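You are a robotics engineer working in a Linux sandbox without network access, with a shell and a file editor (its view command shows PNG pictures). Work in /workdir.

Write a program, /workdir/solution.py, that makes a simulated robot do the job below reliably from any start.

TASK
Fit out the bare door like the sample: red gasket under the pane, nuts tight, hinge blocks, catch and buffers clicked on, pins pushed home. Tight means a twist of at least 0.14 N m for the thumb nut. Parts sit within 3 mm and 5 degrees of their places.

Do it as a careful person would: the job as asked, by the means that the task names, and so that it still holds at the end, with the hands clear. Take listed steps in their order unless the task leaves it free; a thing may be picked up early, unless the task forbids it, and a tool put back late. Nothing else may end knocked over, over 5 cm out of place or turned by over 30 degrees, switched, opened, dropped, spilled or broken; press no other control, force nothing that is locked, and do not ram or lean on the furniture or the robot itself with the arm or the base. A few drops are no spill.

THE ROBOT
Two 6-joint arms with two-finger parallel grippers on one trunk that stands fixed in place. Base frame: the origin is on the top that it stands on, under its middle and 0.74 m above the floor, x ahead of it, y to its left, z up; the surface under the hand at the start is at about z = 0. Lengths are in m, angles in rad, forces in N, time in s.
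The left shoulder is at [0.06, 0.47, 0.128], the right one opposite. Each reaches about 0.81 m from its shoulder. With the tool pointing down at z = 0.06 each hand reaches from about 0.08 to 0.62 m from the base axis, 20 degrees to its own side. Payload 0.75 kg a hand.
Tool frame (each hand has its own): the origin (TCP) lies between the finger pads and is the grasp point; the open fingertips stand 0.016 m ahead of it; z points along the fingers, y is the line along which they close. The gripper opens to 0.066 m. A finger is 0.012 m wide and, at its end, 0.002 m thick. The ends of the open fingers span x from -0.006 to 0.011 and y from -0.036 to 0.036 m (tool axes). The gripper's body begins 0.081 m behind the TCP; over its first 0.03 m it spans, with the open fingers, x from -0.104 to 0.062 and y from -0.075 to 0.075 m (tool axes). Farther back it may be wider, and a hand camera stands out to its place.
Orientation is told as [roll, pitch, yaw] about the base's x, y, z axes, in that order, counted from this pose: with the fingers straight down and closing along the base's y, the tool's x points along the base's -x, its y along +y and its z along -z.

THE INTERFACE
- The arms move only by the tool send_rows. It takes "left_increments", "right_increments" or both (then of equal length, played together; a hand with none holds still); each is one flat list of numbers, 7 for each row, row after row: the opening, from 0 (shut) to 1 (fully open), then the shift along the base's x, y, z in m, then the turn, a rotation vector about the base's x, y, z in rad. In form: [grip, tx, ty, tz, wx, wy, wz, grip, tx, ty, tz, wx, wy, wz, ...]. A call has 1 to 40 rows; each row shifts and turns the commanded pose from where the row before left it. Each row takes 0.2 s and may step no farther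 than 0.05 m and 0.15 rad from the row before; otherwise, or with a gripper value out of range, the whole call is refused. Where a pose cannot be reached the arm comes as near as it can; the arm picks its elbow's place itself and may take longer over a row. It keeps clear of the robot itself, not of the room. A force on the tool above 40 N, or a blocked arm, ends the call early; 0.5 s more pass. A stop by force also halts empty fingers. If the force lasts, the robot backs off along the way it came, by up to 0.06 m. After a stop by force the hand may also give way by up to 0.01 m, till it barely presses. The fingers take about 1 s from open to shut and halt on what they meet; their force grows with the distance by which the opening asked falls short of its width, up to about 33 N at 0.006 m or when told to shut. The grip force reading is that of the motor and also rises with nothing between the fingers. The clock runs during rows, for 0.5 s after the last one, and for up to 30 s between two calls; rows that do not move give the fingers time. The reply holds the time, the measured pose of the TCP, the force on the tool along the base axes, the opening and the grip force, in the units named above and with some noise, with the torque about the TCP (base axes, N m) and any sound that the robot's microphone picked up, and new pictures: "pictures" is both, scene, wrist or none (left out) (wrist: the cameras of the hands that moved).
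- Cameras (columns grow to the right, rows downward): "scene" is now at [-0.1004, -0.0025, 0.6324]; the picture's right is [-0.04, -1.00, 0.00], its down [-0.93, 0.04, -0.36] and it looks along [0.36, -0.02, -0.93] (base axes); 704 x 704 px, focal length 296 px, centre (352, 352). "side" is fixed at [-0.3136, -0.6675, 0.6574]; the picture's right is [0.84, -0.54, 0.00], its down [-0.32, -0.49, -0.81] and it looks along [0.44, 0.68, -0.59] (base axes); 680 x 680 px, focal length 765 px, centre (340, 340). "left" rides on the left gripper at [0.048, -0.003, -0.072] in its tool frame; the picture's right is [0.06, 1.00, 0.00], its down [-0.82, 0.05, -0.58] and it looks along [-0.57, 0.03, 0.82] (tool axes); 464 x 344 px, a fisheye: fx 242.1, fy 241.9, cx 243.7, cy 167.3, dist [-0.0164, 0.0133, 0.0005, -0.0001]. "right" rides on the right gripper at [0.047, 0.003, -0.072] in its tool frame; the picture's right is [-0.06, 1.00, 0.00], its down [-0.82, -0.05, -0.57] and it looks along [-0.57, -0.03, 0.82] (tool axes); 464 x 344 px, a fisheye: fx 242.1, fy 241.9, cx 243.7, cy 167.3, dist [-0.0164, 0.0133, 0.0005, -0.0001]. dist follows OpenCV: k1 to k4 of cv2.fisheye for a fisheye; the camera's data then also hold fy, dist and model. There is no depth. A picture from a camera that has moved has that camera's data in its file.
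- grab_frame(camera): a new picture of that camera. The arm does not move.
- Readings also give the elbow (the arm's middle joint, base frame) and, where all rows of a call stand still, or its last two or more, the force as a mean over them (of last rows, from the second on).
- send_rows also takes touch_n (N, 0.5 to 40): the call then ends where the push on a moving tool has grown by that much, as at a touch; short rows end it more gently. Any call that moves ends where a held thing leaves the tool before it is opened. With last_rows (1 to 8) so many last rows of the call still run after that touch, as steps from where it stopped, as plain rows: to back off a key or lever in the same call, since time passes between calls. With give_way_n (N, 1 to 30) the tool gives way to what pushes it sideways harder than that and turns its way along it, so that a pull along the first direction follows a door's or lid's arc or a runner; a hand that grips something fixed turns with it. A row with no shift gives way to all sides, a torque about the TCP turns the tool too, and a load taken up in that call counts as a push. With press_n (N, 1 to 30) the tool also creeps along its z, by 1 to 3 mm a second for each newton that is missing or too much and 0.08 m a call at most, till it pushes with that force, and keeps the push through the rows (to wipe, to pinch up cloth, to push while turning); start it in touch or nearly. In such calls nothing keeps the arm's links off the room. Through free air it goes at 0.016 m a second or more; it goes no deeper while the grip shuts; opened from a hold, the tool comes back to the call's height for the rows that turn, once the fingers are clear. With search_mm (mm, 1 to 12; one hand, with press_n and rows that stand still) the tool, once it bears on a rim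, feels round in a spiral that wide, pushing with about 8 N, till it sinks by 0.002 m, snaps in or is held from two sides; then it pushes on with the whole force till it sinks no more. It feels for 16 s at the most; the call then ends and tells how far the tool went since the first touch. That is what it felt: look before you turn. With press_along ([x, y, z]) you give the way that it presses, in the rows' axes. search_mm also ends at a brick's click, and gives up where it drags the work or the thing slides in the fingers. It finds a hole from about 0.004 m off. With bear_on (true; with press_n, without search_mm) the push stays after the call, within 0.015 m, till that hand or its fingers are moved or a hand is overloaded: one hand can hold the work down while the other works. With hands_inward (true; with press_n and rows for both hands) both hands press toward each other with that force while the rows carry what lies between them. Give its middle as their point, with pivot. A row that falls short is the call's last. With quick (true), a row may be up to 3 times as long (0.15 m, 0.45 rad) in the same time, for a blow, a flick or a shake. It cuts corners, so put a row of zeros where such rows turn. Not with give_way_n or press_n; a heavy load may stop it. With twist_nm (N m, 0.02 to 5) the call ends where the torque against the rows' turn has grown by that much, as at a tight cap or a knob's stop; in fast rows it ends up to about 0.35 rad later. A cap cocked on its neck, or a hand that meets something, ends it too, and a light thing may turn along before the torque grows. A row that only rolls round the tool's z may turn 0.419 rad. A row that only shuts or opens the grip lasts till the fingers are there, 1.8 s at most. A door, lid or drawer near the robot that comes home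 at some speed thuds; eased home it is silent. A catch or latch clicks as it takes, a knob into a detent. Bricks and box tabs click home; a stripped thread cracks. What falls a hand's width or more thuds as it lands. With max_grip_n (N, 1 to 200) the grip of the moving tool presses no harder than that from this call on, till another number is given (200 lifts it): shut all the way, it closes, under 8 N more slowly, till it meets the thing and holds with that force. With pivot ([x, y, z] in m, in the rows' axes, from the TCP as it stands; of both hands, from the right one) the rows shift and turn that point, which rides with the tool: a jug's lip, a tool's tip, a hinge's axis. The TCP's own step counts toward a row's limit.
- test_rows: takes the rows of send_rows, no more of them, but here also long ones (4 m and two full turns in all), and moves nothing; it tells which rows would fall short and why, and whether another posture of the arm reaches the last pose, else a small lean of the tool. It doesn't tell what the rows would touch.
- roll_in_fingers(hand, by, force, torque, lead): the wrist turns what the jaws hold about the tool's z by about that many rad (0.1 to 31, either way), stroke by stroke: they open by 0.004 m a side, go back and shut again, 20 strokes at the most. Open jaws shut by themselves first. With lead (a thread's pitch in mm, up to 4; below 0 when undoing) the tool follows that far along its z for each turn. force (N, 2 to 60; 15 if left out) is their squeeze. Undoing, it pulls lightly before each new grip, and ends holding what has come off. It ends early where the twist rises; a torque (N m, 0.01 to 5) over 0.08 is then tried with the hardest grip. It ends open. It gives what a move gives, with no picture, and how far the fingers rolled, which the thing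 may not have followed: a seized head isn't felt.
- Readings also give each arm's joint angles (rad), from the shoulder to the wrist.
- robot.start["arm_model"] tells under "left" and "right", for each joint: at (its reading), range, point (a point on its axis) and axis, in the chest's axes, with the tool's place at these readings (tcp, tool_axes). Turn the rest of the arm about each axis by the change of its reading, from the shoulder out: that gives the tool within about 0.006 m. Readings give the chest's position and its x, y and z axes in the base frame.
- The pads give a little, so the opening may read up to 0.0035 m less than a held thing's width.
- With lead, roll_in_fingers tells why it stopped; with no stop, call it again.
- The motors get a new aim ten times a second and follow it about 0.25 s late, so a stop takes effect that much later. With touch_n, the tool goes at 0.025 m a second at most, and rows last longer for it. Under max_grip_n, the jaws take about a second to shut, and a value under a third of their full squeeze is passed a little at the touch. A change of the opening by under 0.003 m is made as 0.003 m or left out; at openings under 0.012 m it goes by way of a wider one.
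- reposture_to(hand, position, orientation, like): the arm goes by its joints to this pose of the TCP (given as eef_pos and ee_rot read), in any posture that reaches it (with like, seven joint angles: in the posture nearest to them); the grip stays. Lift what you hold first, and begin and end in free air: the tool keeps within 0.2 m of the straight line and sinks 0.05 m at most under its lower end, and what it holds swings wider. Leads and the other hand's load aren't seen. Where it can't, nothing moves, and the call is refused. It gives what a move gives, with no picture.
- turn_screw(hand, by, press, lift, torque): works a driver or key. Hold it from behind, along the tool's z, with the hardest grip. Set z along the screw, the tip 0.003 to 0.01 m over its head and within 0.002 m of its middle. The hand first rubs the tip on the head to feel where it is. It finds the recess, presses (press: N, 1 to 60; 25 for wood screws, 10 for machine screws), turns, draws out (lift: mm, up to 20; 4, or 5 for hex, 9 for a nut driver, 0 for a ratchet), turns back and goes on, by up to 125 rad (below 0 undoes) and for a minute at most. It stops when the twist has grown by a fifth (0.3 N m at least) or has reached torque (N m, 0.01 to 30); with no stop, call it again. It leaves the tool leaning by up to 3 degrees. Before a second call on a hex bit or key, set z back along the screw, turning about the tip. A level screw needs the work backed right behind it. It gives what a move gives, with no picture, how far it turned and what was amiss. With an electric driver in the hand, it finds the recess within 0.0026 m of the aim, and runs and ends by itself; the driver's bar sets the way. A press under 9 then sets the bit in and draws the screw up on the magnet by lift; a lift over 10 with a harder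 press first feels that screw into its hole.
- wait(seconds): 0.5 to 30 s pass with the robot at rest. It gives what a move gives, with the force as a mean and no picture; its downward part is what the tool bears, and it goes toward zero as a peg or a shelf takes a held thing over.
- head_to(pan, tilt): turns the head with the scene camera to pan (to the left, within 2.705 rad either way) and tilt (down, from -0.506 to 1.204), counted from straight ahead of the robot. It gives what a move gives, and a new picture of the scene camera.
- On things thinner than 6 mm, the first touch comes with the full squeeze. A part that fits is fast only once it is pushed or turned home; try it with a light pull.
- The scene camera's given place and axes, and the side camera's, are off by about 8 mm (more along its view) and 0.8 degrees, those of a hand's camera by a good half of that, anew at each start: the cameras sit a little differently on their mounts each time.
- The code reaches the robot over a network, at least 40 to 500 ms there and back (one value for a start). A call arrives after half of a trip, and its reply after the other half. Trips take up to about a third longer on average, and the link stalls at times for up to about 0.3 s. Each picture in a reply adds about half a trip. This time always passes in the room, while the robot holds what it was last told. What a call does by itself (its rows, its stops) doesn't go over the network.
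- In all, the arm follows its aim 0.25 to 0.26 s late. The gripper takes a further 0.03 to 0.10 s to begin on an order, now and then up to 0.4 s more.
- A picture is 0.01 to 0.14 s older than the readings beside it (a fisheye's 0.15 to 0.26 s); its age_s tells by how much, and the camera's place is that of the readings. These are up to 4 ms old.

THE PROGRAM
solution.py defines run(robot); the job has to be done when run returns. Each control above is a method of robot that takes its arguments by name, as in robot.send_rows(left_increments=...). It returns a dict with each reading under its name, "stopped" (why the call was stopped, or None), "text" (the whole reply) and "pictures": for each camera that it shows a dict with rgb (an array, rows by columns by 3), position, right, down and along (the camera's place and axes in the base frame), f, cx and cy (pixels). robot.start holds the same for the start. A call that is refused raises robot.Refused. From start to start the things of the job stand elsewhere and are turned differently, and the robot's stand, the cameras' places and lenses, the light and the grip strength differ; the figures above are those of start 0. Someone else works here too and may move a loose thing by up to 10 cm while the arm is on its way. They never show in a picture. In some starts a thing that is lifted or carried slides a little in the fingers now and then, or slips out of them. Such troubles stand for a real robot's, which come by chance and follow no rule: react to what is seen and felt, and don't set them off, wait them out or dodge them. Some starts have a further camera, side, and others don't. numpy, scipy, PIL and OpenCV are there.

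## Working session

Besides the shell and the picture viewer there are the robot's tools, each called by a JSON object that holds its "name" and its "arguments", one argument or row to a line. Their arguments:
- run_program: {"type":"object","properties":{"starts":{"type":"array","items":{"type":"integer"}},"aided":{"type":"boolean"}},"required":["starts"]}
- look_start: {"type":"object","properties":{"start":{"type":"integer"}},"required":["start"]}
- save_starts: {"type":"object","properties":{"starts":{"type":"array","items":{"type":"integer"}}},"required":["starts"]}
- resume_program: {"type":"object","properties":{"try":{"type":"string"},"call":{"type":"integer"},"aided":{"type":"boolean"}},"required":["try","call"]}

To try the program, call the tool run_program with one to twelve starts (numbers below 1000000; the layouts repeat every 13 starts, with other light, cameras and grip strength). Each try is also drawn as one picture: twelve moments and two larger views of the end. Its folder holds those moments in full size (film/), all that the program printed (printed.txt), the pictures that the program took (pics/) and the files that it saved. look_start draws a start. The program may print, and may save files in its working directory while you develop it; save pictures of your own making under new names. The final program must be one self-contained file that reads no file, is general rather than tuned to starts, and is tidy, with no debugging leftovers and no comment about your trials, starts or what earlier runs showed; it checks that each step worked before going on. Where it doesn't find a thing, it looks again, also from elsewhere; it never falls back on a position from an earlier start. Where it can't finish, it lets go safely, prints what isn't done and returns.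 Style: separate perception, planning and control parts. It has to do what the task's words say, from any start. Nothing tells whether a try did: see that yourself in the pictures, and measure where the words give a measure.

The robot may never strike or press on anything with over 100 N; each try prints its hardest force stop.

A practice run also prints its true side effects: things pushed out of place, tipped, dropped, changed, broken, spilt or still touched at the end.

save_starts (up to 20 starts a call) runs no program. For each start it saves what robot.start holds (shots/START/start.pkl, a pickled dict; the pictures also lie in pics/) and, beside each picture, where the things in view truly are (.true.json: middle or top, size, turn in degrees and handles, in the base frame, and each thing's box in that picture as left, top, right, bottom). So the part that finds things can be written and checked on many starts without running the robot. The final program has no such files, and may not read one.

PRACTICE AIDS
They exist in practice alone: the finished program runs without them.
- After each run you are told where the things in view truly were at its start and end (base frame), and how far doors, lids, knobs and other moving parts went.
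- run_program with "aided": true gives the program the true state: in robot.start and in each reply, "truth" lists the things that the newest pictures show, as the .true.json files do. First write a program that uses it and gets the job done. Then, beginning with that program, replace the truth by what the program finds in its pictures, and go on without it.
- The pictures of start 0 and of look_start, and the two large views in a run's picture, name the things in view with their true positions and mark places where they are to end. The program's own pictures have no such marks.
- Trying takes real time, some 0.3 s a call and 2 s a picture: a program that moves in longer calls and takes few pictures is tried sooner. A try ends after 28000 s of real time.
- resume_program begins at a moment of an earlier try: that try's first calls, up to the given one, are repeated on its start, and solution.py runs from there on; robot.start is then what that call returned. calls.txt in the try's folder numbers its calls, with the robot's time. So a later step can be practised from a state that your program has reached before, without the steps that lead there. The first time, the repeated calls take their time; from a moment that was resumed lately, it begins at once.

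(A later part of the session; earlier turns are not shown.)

```bash
cd /workdir && cat src/60_skills.py src/70_job.py
```

```text
# ======================================================================================================
# Control: looking about
# ======================================================================================================

class Lookout:
    """Takes the cameras to where they see the door and the parts."""

    # Places (ahead, to the arm's side, up) and turns from which a hand learns where it truly is.
    TOUR = ((0, 0.05, 0.10, -1.4), (-0.02, 0.03, 0.11, -2.8), (0, 0.07, 0.08, 1.3), (0.03, 0.09, 0.07, 0),
            (-0.02, 0.04, 0.07, -0.7))
    # Places on each side of the bench over which a lost part is looked for.
    SWEEP = ((0.06, 0.1), (0.02, 0.26), (0.18, 0.22), (0.32, 0.2), (0.26, 0.38))

    def __init__(self, rig):
        self.rig, self.calibration = rig, rig.calibration
        for arm in rig.arms:
            arm.park()
        picture = self.scene()
        self.door_from_scene(View(picture))
        for arm in rig.arms:
            self.tour(arm)
        self.bench = Bench(picture, self.calibration.door, [arm.chain.foot for arm in rig.arms])

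    def scene(self):
        return self.rig.robot.grab_frame(camera="scene")["pictures"]["scene"]

    def door_from_scene(self, view):
        door, score = search_door(view, (0.2, 0), (0.2, 0.25), np.radians(np.arange(-180, 0, 3)))
        note('scene door', score, door[:2, 3] * 1e3, np.degrees(yaw_of(door)))  #DEV
        self.calibration.assume(self.calibration.DOOR, door, 0.01, 0.06)

    def over_door(self, arm, ahead, aside, height, yaw):
        side, shoulder = np.sign(arm.chain.shoulder[1]), arm.chain.shoulder[:2]
        offset = self.calibration.door[:2, 3] + [ahead, side * aside] - shoulder
        return hand_pose(*(shoulder + unit(offset) * min(length(offset), 0.53)), height, side * yaw)

    def tour(self, arm):
        view = arm.look(self.over_door(arm, 0, 0.04, 0.15, 0))
        self.calibration.learn_fingers(view, arm.side, arm.width)
        view.pose = self.calibration.camera(arm.side, arm.joints)
        if not self.search_door(arm, view):
            self.find_door(arm)
        for place in self.TOUR:
            goal = self.over_door(arm, *place)
            if arm.can_follow([goal], arm.opening):
                self.see_door(arm, arm.look(goal), (16, 8, 4, 3))
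        self.feel_floor(arm)
        arm.park()

    def feel_floor(self, arm):
        """Touch the door's floor, to learn how far the fingertips truly reach."""
        def goal():
            spot = min(apply(self.calibration.door, [(u, 0.02, FLOOR_Z) for u in (-0.08, 0.08)]),
                       key=lambda place: length(place - arm.chain.shoulder))
            return hand_pose(*spot, arm.heading(spot)) @ frame(-FINGERTIPS)

        arm.opening = 0.04
        if arm.can_follow([hover(goal()), goal()], 0) and self.see_door(arm, arm.look(hover(goal()), raised(goal(), 0.03))):
            arm.grip(0)
            if arm.touch(raised(goal(), 0.002)):
                arm.overhang = -arm.miss(goal())[2]
            note('OVERHANG', arm.side, '%.1f' % (arm.overhang * 1e3))  #DEV
            arm.move(raised(goal(), 0.025), step=0.01)

    def see_door(self, arm, view, reaches=(8, 4, 3)):
        """Sharpen the door's pose from a hand's picture. False if the door is not where it was."""
        before = inverse(self.calibration.door) @ arm.pose  #DEV
        open_view = view.without(arm.grasp.kind, arm.pose @ arm.held) if arm.grasp else view
        fit = self.calibration.learn_door(open_view, arm.side, arm.joints, reaches)
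        note('  door', 'ok' if fit else 'REJECTED', fs(self.calibration.last), gap(before, inverse(self.calibration.door) @ arm.pose) * 1e3)  #DEV
        view.pose = self.calibration.camera(arm.side, arm.joints)
        return fit is not None

    def look_at_door(self, arm, *goals, **options):
        """Move, and take a picture by which the door, that may have been pushed a little, is placed anew."""
        view = arm.look(*goals, **options)
        self.calibration.doubt(self.calibration.DOOR, 0.002, 0.015)
        if self.see_door(arm, view, (16, 8, 4, 3)):
            return view
        self.calibration.doubt(self.calibration.DOOR, 0.01, 0.06)
        if self.search_door(arm, view):
            return view
        self.find_door(arm)
        view = arm.look(hover(goals[-1], 0.11), goals[-1])
        self.see_door(arm, view)
        return view

    def search_door(self, arm, view):
        door = self.calibration.door
        seen, score = search_door(view, door[:2, 3], (0.06, 0.06), yaw_of(door) + np.radians(np.arange(-16, 17, 2)))
        note('  search door %.2f' % score, gap(door, seen) * 1e3)  #DEV
        if score < 0.15:
            return False
        self.calibration.learn_roughly(arm.side, arm.joints, seen)
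        view.pose = self.calibration.camera(arm.side, arm.joints)
        return self.see_door(arm, view, (16, 8, 4, 3))

    def find_door(self, arm):
        """Look for the door anew from above; if need be, with the head's camera first."""
        self.rig.other(arm).park()
        for attempt, yaw in enumerate((0, -0.8, 0.5)):
            if attempt:
                arm.park()
                self.door_from_scene(View(self.scene()))
            self.calibration.doubt(self.calibration.DOOR, 0.02, 0.12)
            if self.search_door(arm, arm.look(arm.lifted(0.1), self.over_door(arm, 0, 0.04, 0.15, yaw))):
                return
        raise Trouble("the door is not to be found")

    def survey(self):
        for arm in self.rig.arms:
            arm.park()
        self.bench.update(self.scene(), self.calibration.door)

    def locate(self, arm, view, part):
        """The part where a hand's picture truly shows it near its supposed pose, or None."""
        kind, calibration = part.kind, self.calibration
        if kind in SHEETS:
            part = with_true_tilt(view, part)
            if not part:
                return None
        calibration.assume(calibration.PART, part.pose, 0.004, 1e-4 if kind.round else 0.1)
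        lie = inverse(calibration.place(calibration.PART)) @ part.pose
        fit = calibration.learn_part(view, arm.side, arm.joints, kind, lie)
        pose = calibration.place(calibration.PART) @ lie
        note('  locate', kind.name, part.ground + ' PROPPED' * part.propped, fs(fit), gap(part.pose, pose) * 1e3)  #DEV
        view.pose = calibration.camera(arm.side, arm.joints)
        return replace(part, pose=pose) if fit and fit.share > (0.4 if kind is CATCH else 0.5) else None

    def spot(self, arm, view, kind, near):
        """The loose part of a kind that a hand's picture shows closest to a place, or None."""
        door = self.calibration.door
        grounds = ("mat", "steel", "green") if on_door(door, near, 0.1) else ("mat",)
        parts = spot_parts(view, kind, near[:2], (0.12, 0.12), grounds)
        if kind in SHEETS:
            parts += spot_leaning(view, kind, near[:2], (0.12, 0.12), door)
        for part in sorted(parts, key=lambda part: (part.propped, length((part.pose[:3, 3] - near)[:2]))):
            place = part.pose[:3, 3]
            seated = any(seat.kind.paint == kind.paint and length((apply(door, seat.place) - place)[:2]) < 0.018
                         for seat in self.rig.done)
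            if not seated and on_door(door, place) == (part.ground in ("steel", "green")):
                part = self.locate(arm, view, part)
                if part:
                    return part
        return None

    def recognise(self, arm, view, part):
        """The part as a hand's picture shows it, where it is thought to lie or near by; or None."""
        if part.propped or part.ground == "green":
            return self.locate(arm, view, part) or self.spot(arm, view, part.kind, part.pose[:3, 3])
        return self.spot(arm, view, part.kind, part.pose[:3, 3]) or self.locate(arm, view, part)

    def look_for(self, arm, kind, place):
        """Look down on a place from higher up. Gives the picture and the part in it, or None for either."""
        arm.opening = FULL_OPENING
        route = plan_view(arm, self.bench.stand, place)
        view = route and arm.look(*route)
        return view, view and self.spot(arm, view, kind, place)

    def search(self, kind):
        """Go over the door and the bench with the hands' cameras until a loose part of a kind shows."""
        door = self.calibration.door
        ends = sorted(apply(door, [(u, 0, 0) for u in (-0.07, 0.07)]), key=lambda place: place[1])
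        for arm, end in zip(self.rig.arms, ends):
            self.rig.other(arm).park()
            side = np.sign(arm.chain.shoulder[1])
            for place in [end] + [np.array([x, side * y, 0]) for x, y in self.SWEEP]:
                part = self.look_for(arm, kind, place)[1]
                if part:
                    return part
        raise Trouble(f"no loose {kind.name} is to be found")


# ======================================================================================================
# The job
# ======================================================================================================

class Job:
    """Goes through the seats in their order, and tries again where a step fails."""

    TRIES = 14
    SKILLS = {GASKET: Laying, PANE: Laying, BAR: Laying, NUT: Screwing,
              BLOCK: Clicking, CATCH: Clicking, BUFFER: Clicking, PIN: Pinning}

    def __init__(self, rig):
        self.rig, self.calibration = rig, rig.calibration
        self.lookout = Lookout(rig)
        self.handler = None
        self.wanted = None  # the loose part that is to be taken next, about where it lies
        self.misses = []    # the poses at which parts were looked for in vain

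    def nearest_arm(self, place):
        return min(self.rig.arms, key=lambda arm: length(place[:2] - arm.chain.shoulder[:2]))

    def holder(self):
        return next((arm for arm in self.rig.arms if arm.grasp), None)

    def effort(self, arm, part):
        return min(awkwardness(arm, self.handler.stand, part.pose @ grasp.tool) for grasp in grasps_of(part.kind))

    def taker(self, part, seat):
        """The arm that is to take a part: the nearer one, unless only the other one gets at it."""
        arm = self.nearest_arm(part.pose[:3, 3])
        if part.kind in (GASKET, PANE) and self.handler.origin:     # it may have to go back there
            arm = self.nearest_arm(self.handler.origin.pose[:3, 3])
        elif part.ground == "green":
            arm = self.fitter(seat)
        other = self.rig.other(arm)
        return other if np.isinf(self.effort(arm, part)) and np.isfinite(self.effort(other, part)) else arm

    def fitter(self, seat):
        """The arm that suits a seat best: the nearer one or, for a pin, the one toward which it is pushed."""
        return self.nearest_arm(apply(self.calibration.door @ seat.pose(), (0.4 * (seat.kind is PIN), 0, 0)))

    def choose(self, seat):
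        """The loose part for a seat that is easiest to get at."""
        def missed(part):
            return sum(length((part.pose - pose)[:2, 3]) < 0.03 for pose in self.misses)

        for again in (False, True):
            if again:
                self.lookout.survey()
            parts = [part for part in self.lookout.bench.parts if part.kind is seat.kind and missed(part) < 2]
            if parts:
                return min(parts, key=lambda part: self.effort(self.taker(part, seat), part) + 5 * missed(part))
        return self.lookout.search(seat.kind)

    def fetch(self, seat):
        """Get a part into a hand that can bring it to the seat. Gives that arm."""
        arm = self.holder()
        if not arm:
            self.wanted = self.wanted or self.choose(seat)
            arm = self.taker(self.wanted, seat)
        for _ in range(4):
            if not arm.grasp:
                self.handler.take(arm, self.wanted)
            self.wanted, fitter = None, self.fitter(seat)
            if (arm.grasp.final and (arm is fitter or seat.kind is not PIN)
                    and plan_seating(arm, self.handler.stand, self.calibration.door, seat, arm.held)):
                return arm
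            if seat.kind in (GASKET, PANE):
                self.wanted = self.handler.put_back(arm)
                arm = self.taker(self.wanted, seat)
            else:
                self.wanted, arm = self.handler.pass_on(arm, fitter), fitter
        raise Trouble("no hand can bring it there")

    def regroup(self):
        """After a failed step: free and lift the hands, and see what they still hold."""
        for arm in sorted(self.rig.arms, key=lambda arm: -arm.pose[2, 2]):   # a leaning hand may be in the other's way
            if not arm.grasp and arm.opening == 0 and arm.width > 0.003:
                arm.grip(arm.width + 0.01)
            if not arm.grasp and arm.pose[2, 3] < CARRY_Z:
                arm.move(arm.lifted(0.11), step=0.015)
        arm = self.holder()
        if arm:
            self.wanted = None
            self.handler.check_hold(arm, arm.look(arm.lifted(0.1), step=0.015))

    def fit(self, seat):
        self.handler, arm = self.SKILLS[seat.kind](self.rig, self.lookout), None
        self.wanted, self.misses = None, []
        for attempt in range(self.TRIES):
            try:
                if attempt:
                    self.regroup()
                if not arm:
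                    if self.holder() and attempt % 3 == 2:
                        self.wanted = self.handler.put_back(self.holder())
                    holder = self.fetch(seat)
                    self.handler.put(holder, seat)
                    arm = holder
                self.handler.finish(arm, seat)
                self.rig.done.append(seat)
                return
            except Trouble as trouble:
                note('TROUBLE', trouble)  #DEV
                print(f"The {seat}: {trouble}.")
                if isinstance(trouble, Lost):
                    self.misses += [self.wanted.pose] if self.wanted and not trouble.part else []
                    arm, self.wanted = None, trouble.part
                    if not trouble.part:
                        self.lookout.bench.parts = []
        raise Trouble(f"the {seat} could not be fitted")

    def work(self):
        try:
            for seat in SEATS:
                if seat not in self.rig.done:  #DEV
                    self.fit(seat)  #DEV
                continue  #DEV
                self.fit(seat)
        finally:
            if self.holder():
                self.handler.put_back(self.holder())


def run(robot):
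    rig = Rig(robot)
    robot.rig = rig  #DEV
    for step in (lambda: Job(rig).work(), *(arm.park for arm in rig.arms)):
        try:
            step()
        except Trouble as trouble:
            print(f"Stopped: {trouble}.")
    missing = [str(seat) for seat in SEATS if seat not in rig.done]
    print("Not done: " + "; ".join(missing) if missing else "The door is fitted out.")
```

```bash
cd /workdir && cat src/50_control.py src/10_base.py
```

```text
# ======================================================================================================
# Control: the arms
# ======================================================================================================

class Arm:
    """Brings one hand to true poses: it takes up the joints' play and corrects by the readings."""

    PLAY = 1e-3 * np.array([4.2, 11.7, 7.5, 1.5, 1.5, 5.4])
    SAG = 1e-3 * np.array([0, -14, -12, 0, 0, 0])
    FINE = [1, 3, 4, 5]     # the joints that make small moves well; the others move in jerks
    STILL = np.zeros(6)

    def __init__(self, rig, side):
        self.rig, self.side, self.calibration = rig, side, rig.calibration
        self.chain = rig.calibration.chains[side]
        self.joints, self.slack, self.lag, self.opening = None, np.zeros(6), np.zeros(6), FULL_OPENING
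        self.grasp = self.held = None   # how it holds a part, and that part's pose in the tool frame
        self.overhang = 0.0             # how much farther the fingertips reach than they seem to
        self.axis = -UP                 # the tool's z as commanded; only turns about it leave the other joints still
        self.mirror = np.sign(self.chain.axes[5] @ self.chain.tool[:3, 2])
        self.read(rig.robot.start)

    def read(self, reply):
        near = np.array(reply[self.side + "_joint angles"])[Chain.MOVING]
        joints = self.chain.solve(read_pose(reply, self.side), near)
        if self.joints is not None and np.abs(joints - self.joints).max() > 0.002:
            self.calibration.travelled(self.side, joints - self.joints)
        self.joints, self.width = joints, reply[self.side + "_grip_width"]
        self.force = np.array(reply[self.side + "_contact_force"])
        self.torque = np.array(reply[self.side + "_ft_torque"])

    @property
    def pose(self):
        return self.calibration.tool(self.side, self.joints)

    @property
    def roll(self):
        """The last joint's angle, counted the way in which a nut is tightened."""
        return self.mirror * self.joints[5]

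    def heading(self, place):
        offset = place - self.chain.shoulder
        return np.arctan2(offset[1], offset[0])

    def swung(self, pose, place):
        """The pose taken to another place without a roll of the wrist."""
        return frame(place, turn_matrix(UP * wrap(self.heading(place) - self.heading(pose[:3, 3]))) @ pose[:3, :3])

    def joints_for(self, goal):
        heading = self.heading(goal[:3, 3])
        near = [self.mirror * heading, 0.2, 1.5, 0, 1.4, self.mirror * wrap(heading - yaw_of(goal @ FINGERS_DOWN))]
        return self.calibration.joints_for(self.side, goal, np.array(near))

    def between(self, first, last, step, turn_step=0.12):
        """Joint readings, without the first, along a line that bends only to go round the shoulder or the mast."""
        poses = [self.chain.pose(joints) for joints in (first, last)]
        x, y, z = np.transpose([pose[:3, 3] - self.chain.shoulder for pose in poses])
        radii, headings, change = np.hypot(x, y), np.arctan2(y, x), last - first
        turn = abs(change[0] - change[5]) + abs(change[3]) + abs(change[1] + change[2] + change[4])
        count = int(np.ceil(max(length(gap(*poses)[:3]) / step, turn / min(turn_step, 8 * step), 1)))
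        rooms, across = np.array([mast_clearance(pose) for pose in poses]), length(gap(*poses)[:2])
        path = []
        for share in np.arange(1, count) / count:
            shares, sweep = np.array([1 - share, share]), np.ptp(headings) / np.pi
            chord = np.sinc(sweep) / np.sum(shares * np.sinc(shares * sweep) / radii)
            radius, heading = np.clip(chord, min(*radii, 0.22), max(radii)), shares @ headings
            place = self.chain.shoulder + [radius * np.cos(heading), radius * np.sin(heading), shares @ z]
            joints = first + share * change
            pose = frame(place, self.chain.pose(joints)[:3, :3])
            room = min(0.05, *(rooms + 0.3 * across * shares[::-1])) - 0.003
            for _ in range(8):
                pose[:2, 3] += unit(place[:2]) * max(room - mast_clearance(pose), 0)
            path.append(self.chain.solve(pose, joints))
        return path + [last]

    def path(self, goals, step, turn_step=0.12):
        path = [self.joints]
        for goal in goals:
            path += self.between(path[-1], self.joints_for(goal), step, turn_step)
        return path[1:]

    def rows_along(self, path):
        """The rows that lead the joints along the path, and the slack that each leaves in them."""
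        joints, slack = self.joints, self.slack
        pose, rows, slacks = self.chain.pose(joints + slack + self.SAG), [], []
        for target in path:
            slack = np.clip(slack + self.PLAY * (target - joints) / 4e-4, -self.PLAY, self.PLAY)
            joints, command = target, self.chain.pose(target + slack + self.SAG)
            twist = gap(pose, command)
            pieces = int(max(length(twist[:3]) / 0.049, length(twist[3:]) / 0.148)) + 1
            rows += [twist / pieces] * pieces
            slacks += [slack] * pieces
            pose = command
        return rows, slacks

    def increments(self, rows, opening):
        share = np.clip(opening / FULL_OPENING, 0, 1)
        return {self.side + "_increments": [float(value) for row in rows for value in (share, *row)]}

    def can_play(self, rows, opening):
        """Whether the arm gets through these rows without meeting its limits or the robot."""
        try:
            return "fall short" not in self.rig.robot.test_rows(**self.increments(rows, opening))["text"]
        except self.rig.robot.Refused:
            return False

    def can_follow(self, goals, opening):
        for step in (0.04, 0.06, 0.1, 0.2):
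            path = self.path(goals, step, 8 * step)
            if len(path) <= 40:
                break
        poses = [self.chain.pose(joints) for joints in [self.joints] + path]
        return self.can_play([gap(a, b) for a, b in zip(poses, poses[1:])], opening)

    def lifted(self, height):
        """The hand's pose at no less than a height: drawn back along its fingers, or as there is room."""
        here = self.pose
        if here[2, 3] >= height:
            return here
        if length(here[:2, 2]) < 0.1 and mast_clearance(here) > 0.03:
            return hover(here, height)
        above = raised(here, height - here[2, 3])
        asides = [0.04 * np.r_[unit(here[:2, 3] - post), 0] for post in (0, self.chain.shoulder[:2])]
        poses = [hover(here, height), above] + [frame(aside) @ above for aside in asides]
        return next((pose for pose in poses if self.can_follow([pose], self.opening)), poses[0])

    def rising(self, height=CARRY_Z):
        """The way up to a height. It begins straight up, and the shorter so the more the hand leans."""
        here = self.pose
        return [raised(here, 0.015 if length(here[:2, 2]) < 0.1 else 0.004), self.lifted(height)]

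    def can_roll(self, angle):
        return self.can_play(self.roll_rows(angle, 0.4), self.opening)

    def send(self, rows, **options):
        reply = self.rig.call("send_rows", **self.increments(rows, self.opening), **options)
        if not reply["stopped"]:
            for row in rows:
                self.axis = turn_matrix(row[3:]) @ self.axis
        elif "twist_nm" not in options:
            self.axis = self.chain.pose(self.joints + self.SAG)[:3, 2]
        return reply

    def follow(self, path, still=0, pictures=None):
        path = np.clip(path, *self.chain.limits)
        rows, slacks = self.rows_along(path)
        rows = rows + [self.STILL] * still
        for first in range(0, len(rows), 40):
            last = first + 40 >= len(rows)
            reply = self.send(rows[first:first + 40], **({"pictures": pictures} if pictures and last else {}))
            self.slack = slacks[:first + 40][-1]
            if reply["stopped"]:
                raise Trouble(f"the {self.side} hand was stopped: {reply['stopped']}")
        self.lag = path[-1] - self.joints
        if length(gap(self.chain.pose(self.joints), self.chain.pose(path[-1]))[:3]) > 0.03:
            raise Trouble(f"the {self.side} hand falls short")
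        return reply

    def move(self, *goals, step=0.035, **options):
        return self.follow(self.path(goals, step), **options)

    def miss(self, goal, point=(0, 0, TIP)):
        """How far a point of the tool is from where the goal has it, and the turn that is missing."""
        return np.r_[apply(goal, point) - apply(self.pose, point), gap(self.pose, goal)[3:]]

    def fine_turns(self, shift, yaw, point):
        """The turns of the fine joints that shift a point of the tool and turn it about the upright; the lean caused."""
        pose, jacobian = self.chain.walk(self.joints)
        rates = np.vstack([jacobian[:3] + np.cross(jacobian[3:].T, pose[:3, :3] @ point).T, jacobian[5]])
        change = np.zeros(6)
        change[self.FINE] = np.linalg.solve(rates[:, self.FINE], np.r_[shift, yaw])
        return change, jacobian[3:5] @ change

    def aim(self, goal, point, back):
        """Stand off the goal by a small shift, so that the fine joints alone can bring the point there."""
        for _ in range(3):
            off = self.joints_for(goal) + self.fine_turns(back, 0, point)[0]
            self.follow(self.between(self.joints, off, 0.01), still=1)
            miss = self.miss(goal, point)
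            lean = miss[3:5] - self.fine_turns(miss[:3], miss[5], point)[1]
            if length(lean) < 0.012 and length(miss[:3] + back) < 0.6 * length(back):
                return

    def steer(self, point, *goals):
        """Bring a point of the tool through nearby goals with the fine joints alone."""
        path = [self.joints]
        for goal in goals:
            miss = self.miss(goal, point)
            joints = self.joints + self.fine_turns(miss[:3], miss[5], point)[0]
            count = int(np.abs(joints - path[-1])[[1, 4]].max() / 0.009) + 1
            path += list(np.linspace(path[-1], joints, count + 1)[1:])
        return self.follow(path[1:], still=1)

    def descend(self, point, goal):
        """Lower a point of the tool to the goal in short steps. False if it is held up well above it."""
        height, owed = -self.miss(goal, point)[2], 0.0
        for _ in range(7):
            aim = height - 0.006 if height > 0.009 else 0.0
            self.steer(point, raised(goal, aim))
            height = -self.miss(goal, point)[2]
            owed += height - aim
            note('    descend %.1f' % (height * 1e3), 'F', self.force)  #DEV
            held_up = height > aim and self.force[2] > (5 if owed > 0.01 else 12)
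            if -0.0015 < height < 0.001 or held_up or owed > 0.02:
                break
        return height < 0.004

    def sink(self, point, goal):
        """Lower a point of the tool in gentle dips till it is below the goal. False if it is held up on the way."""
        radius = length(self.pose[:2, 3] - self.chain.shoulder[:2])
        dip = np.clip(0.0035 * (radius / 0.35) ** 2, 0.003, 0.007)
        heights, excess = [-self.miss(goal, point)[2]], 0.0
        while heights[-1] > 0:
            self.steer(point, raised(goal, heights[-1] - dip))
            heights.append(-self.miss(goal, point)[2])
            share = (heights[-2] - heights[-1]) / dip
            excess = excess + self.lag * np.eye(6)[1] if share < 0.7 else 0.0
            note('    dip %.1f: %.2f' % (dip * 1e3, share), self.miss(goal, point)[:3] * -1e3, 'F', self.force)  #DEV
            if share < 0.35 and len(heights) > 2:
                break
        self.slack = self.slack + excess
        return heights[-1] <= 0

    def ease_off(self):
        """Take back what the hand presses with after sink."""
        self.follow([self.joints])

    def touch(self, goal):
        """Set the shut fingers down on what lies at the goal."""
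        self.aim(goal, FINGERTIPS, 0.005 * UP)
        return not self.sink(FINGERTIPS, raised(goal, -0.005))

    def roll_rows(self, angle, step):
        count = int(abs(angle) / step) + 1
        return [np.r_[0, 0, 0, self.axis * angle / count]] * count

    def roll_to(self, roll, step=0.41, still=0, **options):
        """Turn the last joint alone."""
        angle = roll - self.roll
        self.slack = np.r_[self.slack[:5], self.mirror * np.sign(angle) * self.PLAY[5]]
        return self.send(self.roll_rows(angle, step) + [self.STILL] * still, **options)

    def find_axis(self, roll):
        """Roll by about half a turn in free air, and learn the commanded axis from how the wrist sways."""
        joints, angle = self.joints, roll - self.roll
        self.roll_to(roll, still=1)
        across = np.linalg.svd(self.axis[None])[2][1:].T
        rates = np.linalg.inv(self.chain.walk(joints)[1])[3:5, 3:]
        sway = rates @ np.cross(self.axis, ((turn_matrix(self.axis * angle) - np.eye(3)) @ across).T).T
        error = across @ np.linalg.solve(sway, (self.joints - joints)[3:5])
        note('  axis error', error * 1e3, 'sway', (self.joints - joints) * 1e3)  #DEV
        self.axis = unit(self.axis + turn_matrix(self.axis * angle) @ error)

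    def press(self, force, along=-UP, rows=8, aside=STILL, **options):
        """Creep along a direction until the hand pushes with this force, and make a small twist aside meanwhile."""
        rows = [aside / 2] * 2 + [self.STILL] * (rows - 2)
        return self.send(rows, press_n=force, press_along=[float(x) for x in along], **options)

    def grip(self, opening):
        self.opening = opening
        return self.send([self.STILL])

    def view(self, reply=None):
        """What the hand's camera shows, in a reply or now."""
        reply = reply or self.rig.robot.grab_frame(camera=self.side)
        view = View(reply["pictures"][self.side])
        view.pose = self.calibration.camera(self.side, self.joints)
        view.clear = finger_cover(view, self.calibration.mount(self.side), self.width)
        return view.without(FOOT, self.chain.foot)

    def look(self, *goals, **options):
        return self.view(self.move(*goals, still=2, pictures="wrist", **options))

    @property
    def parking(self):
        side = np.sign(self.chain.shoulder[1])
        return hand_pose(0.30, 0.62 * side, 0.2, 0.5 * side)

    def park(self):
        """Lift the hand and take it out of the way of the other hand and of the head's camera."""
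        here, side = self.pose, np.sign(self.chain.shoulder[1])
        if length(gap(here, self.parking)[:3]) > 0.05:
            beside = [self.swung(here, np.array([0.2, 0.24 * side, 0.18]))] if here[1, 3] * side < 0.2 else []
            self.move(self.lifted(0.11), *beside, self.parking, step=0.045)


class Rig:
    """The robot, with all that is known of where its hands and the door are."""

    def __init__(self, robot):
        self.robot = robot
        self.calibration = Calibration(robot.start)
        self.arms = [Arm(self, side) for side in ("right", "left")]
        self.sounds, self.done = [], []

    def other(self, arm):
        return self.arms[1 - self.arms.index(arm)]

    def heard(self, sound):
        return any(sound in str(sounds) for sounds in self.sounds)

    def call(self, control, **arguments):
        try:
            reply = getattr(self.robot, control)(**arguments)
        except self.robot.Refused as refusal:
            raise Trouble(f"a move was refused: {refusal}") from refusal
        for arm in self.arms:
            arm.read(reply)
        if reply.get("heard"):
            self.sounds.append(reply["heard"])
        return reply
"""Fit out the bare housing door like the sample.

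Perception  finds the door and the parts in pictures, and learns from the door's rim and from the
            fingers where each hand and its camera truly are.
Planning    chooses the hand, its turn and a free spot to pass a part over.
Control     moves the soft arms to true poses, and picks, places, screws and pushes.

Poses are 4 x 4 matrices. The door's frame has x along the door, y toward its hinges and z up from the bench.
"""
from copy import copy
from dataclasses import dataclass, replace
from itertools import cycle, product

import cv2
import numpy as np
from scipy.spatial.transform import Rotation

cv2.setNumThreads(1)

SIDES = ("left", "right")
UP = np.array([0.0, 0.0, 1.0])


class Trouble(Exception):
    """A step did not work out."""


# ======================================================================================================
# Geometry
# ======================================================================================================

def turn_matrix(vector):
    return cv2.Rodrigues(np.asarray(vector, float))[0]


def turn_vector(matrix):
    return Rotation.from_matrix(matrix).as_rotvec()


def frame(place=(0, 0, 0), turn=(0, 0, 0)):
    """A pose from a place and either a rotation vector or a rotation matrix."""
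    pose = np.eye(4)
    pose[:3, :3] = turn if np.ndim(turn) == 2 else turn_matrix(turn)
    pose[:3, 3] = place
    return pose


def flat(x, y, z=0.0, yaw=0.0):
    return frame((x, y, z), (0, 0, yaw))


def inverse(pose):
    return frame(-pose[:3, :3].T @ pose[:3, 3], pose[:3, :3].T)


def apply(pose, points):
    return np.asarray(points) @ pose[:3, :3].T + pose[:3, 3]


def raised(pose, height):
    return frame((0, 0, height)) @ pose


def nudged(pose, twist):
    """The pose shifted and turned about its own origin, along the outer axes."""
    return frame(pose[:3, 3] + twist[:3], turn_matrix(twist[3:]) @ pose[:3, :3])


def gap(start, goal):
    """The twist that nudges start to goal."""
    return np.r_[goal[:3, 3] - start[:3, 3], turn_vector(goal[:3, :3] @ start[:3, :3].T)]


def yaw_of(pose):
    return np.arctan2(pose[1, 0], pose[0, 0])


def wrap(angle, period=2 * np.pi):
    return (angle + period / 2) % period - period / 2


def length(vector):
    return np.linalg.norm(vector, axis=-1)


def unit(vectors):
    return vectors / (length(vectors)[..., None] + 1e-12)


def slopes(function, at, step=1e-6):
    """A function's value and its Jacobian."""
    value = function(at)
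    return value, np.stack([(function(at + step * e) - value) / step for e in np.eye(len(at))], 1)


FINGERS_DOWN = frame(turn=np.diag([-1.0, 1.0, -1.0]))


def hand_pose(x, y, z, yaw):
    """Fingers straight down; the camera looks along the heading yaw."""
    return flat(x, y, z, yaw) @ FINGERS_DOWN


class Chain:
    """The joints of one arm, as its motors read them."""

    MOVING = [0, 1, 3, 4, 5, 6]

    def __init__(self, start, side):
        model, chest = start["arm_model"][side], np.array(start["chest position"])
        self.zero = np.array(model["at"])[self.MOVING]
        self.limits = np.array(model["range"])[self.MOVING].T + [[0.03], [-0.03]]
        self.points = np.array(model["point"])[self.MOVING] + chest
        self.axes = unit(np.array(model["axis"])[self.MOVING])
        axes = Rotation.from_matrix(np.array(model["tool_axes"]).T).as_matrix()
        self.tool = frame(np.array(model["tcp"]) + chest, axes)
        self.shoulder = self.points[1]
        self.foot = flat(*self.shoulder[:2])

    def walk(self, joints):
        """The tool's pose and its Jacobian."""
        turn, shift, points, axes = np.eye(3), np.zeros(3), [], []
        for point, axis, angle in zip(self.points, self.axes, joints - self.zero):
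            points.append(turn @ point + shift)
            axes.append(turn @ axis)
            turn = turn @ turn_matrix(axis * angle)
            shift = points[-1] - turn @ point
        pose = frame(shift, turn) @ self.tool
        return pose, np.vstack([np.cross(axes, pose[:3, 3] - np.array(points)).T, np.array(axes).T])

    def pose(self, joints):
        return self.walk(joints)[0]

    def solve(self, goal, joints):
        """The joints, near the given ones, that bring the tool to the goal or close to it."""
        joints = np.array(joints, float)
        for _ in range(40):
            pose, jacobian = self.walk(joints)
            error = gap(pose, goal)
            if np.abs(error).max() < 1e-6:
                break
            step = np.linalg.solve(jacobian.T @ jacobian + 1e-6 * np.eye(6), jacobian.T @ error)
            joints += step / max(1.0, np.abs(step).max() / 0.4)
            joints[2] = max(joints[2], 0.3)
        return joints


# ======================================================================================================
# What the things look like
# ======================================================================================================

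MAT_COLOUR = np.array([0.655, 1, 0.83])
DOOR_HALF = np.array([0.125, 0.07])
WINDOW_HALF = np.array([0.05, 0.02])
FLOOR_Z, RIM_Z, STUD_Z = 0.002, 0.0145, 0.032
TIP = 0.016                 # the fingertips stand this far ahead of the TCP
FULL_OPENING = 0.066

# Straight edges of a finger's outline in the tool frame, y from its inner face: tip, back and ridge.
FINGER_EDGES = 1e-3 * np.array([[[6.0, -0.3, 19.6], [-3.0, 0.13, 13.3]],
                                [[-3.0, 0.33, 11.4], [-21.6, 5.52, -38.9]],
                                [[8.7, 2.97, 13.2], [15.9, 18.9, -23.2]]])


@dataclass(frozen=True)
class Kind:
    """A kind of part. Its frame lies in the middle of its foot, with x along its length."""
    name: str
    paint: str
    size: tuple
    tips: float             # how far above its foot the fingertips stand when they hold it
    rest: float = 0.0       # the height of its foot on its wooden rack, if it has one
    round: bool = False
    layers: tuple = ((1, 0), (1, 1))    # the scale and the relative height of the sections that show

    @property
    def bodies(self):
        """The corners of the convex bodies that make up its outline."""
        half, height = np.array(self.size[:2]) / 2, self.size[2]
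        angles = np.linspace(0, 2 * np.pi, 32, endpoint=False)
        circle = np.c_[np.cos(angles), np.sin(angles)]
        if self is PIN:
            return [np.vstack([np.c_[np.full(32, x), circle * radius + [0, half[1]]] for x in ends])
                    for radius, ends in ((half[1], (PIN_BEVEL - PIN_HEAD / 2, PIN_HEAD / 2)),
                                         (PIN_SHAFT / 2, (PIN_HEAD / 2, PIN_TIP - PIN_BEVEL)))]
        ring = (circle if self.round else np.array([[1, 1], [-1, 1], [-1, -1], [1, -1]])) * half
        return [np.vstack([np.c_[ring * scale, np.full(len(ring), share * height)] for scale, share in self.layers])]

    def lying_on(self, ground):
        """Its height and tilt on a ground of this paint."""
        if ground == "wood":
            return frame((0, 0, self.rest))
        return frame((0, 0, GROUNDS[ground]), (0, PIN_DROOP * (self is PIN), 0))


GROUNDS = {"mat": 0.0, "steel": FLOOR_Z, "green": 0.012}    # heights of the bench, the door's floor and its pane
PIN_HEAD, PIN_TIP = 0.012, 0.044    # a pin's frame lies under the middle of its head, x toward its tip
PIN_DROOP = 0.08                    # the tilt of a pin that lies on a flat ground
PIN_BEVEL = 0.001                   # so much of each of its ends does not show as chrome
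PIN_SHAFT, GASKET_WALL = 0.0054, 0.006

GASKET = Kind("gasket", "red", (0.116, 0.052, 0.004), 0.0003, rest=0.016)
PANE = Kind("pane", "green", (0.116, 0.052, 0.006), 0.002, rest=0.016)
BAR = Kind("glazing bar", "blue", (0.104, 0.020, 0.008), 0.002)
NUT = Kind("thumb nut", "brass", (0.020, 0.020, 0.014), 0.004, round=True, layers=((1, 0.95), (1, 1)))
BLOCK = Kind("hinge block", "black", (0.024, 0.018, 0.033), 0.016)
CATCH = Kind("catch", "white", (0.036, 0.014, 0.018), 0.006)
BUFFER = Kind("buffer", "black", (0.015, 0.015, 0.018), 0.007, round=True, layers=((1, 0), (1, 0.8), (0.8, 1)))
PIN = Kind("hinge pin", "chrome", (0.050, 0.012, 0.012), 0.001, rest=0.014)
KINDS = (GASKET, PANE, BAR, NUT, BLOCK, CATCH, BUFFER, PIN)
SHEETS = (GASKET, PANE, BAR)
FOOT = Kind("foot of an arm", "black", (0.216, 0.216, 0.012), 0, round=True)    # it hides what gets under it


@dataclass(eq=False)
class Part:
    """A loose part, and the paint of the ground that it lies on."""
    kind: Kind
    pose: np.ndarray
    ground: str
    propped: bool = False   # it rests on other things, at the height and tilt of its pose

    @property
    def astray(self):
        """Whether it lies on or among other things, so that its height is in doubt."""
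        return self.propped or self.ground == "steel"
```

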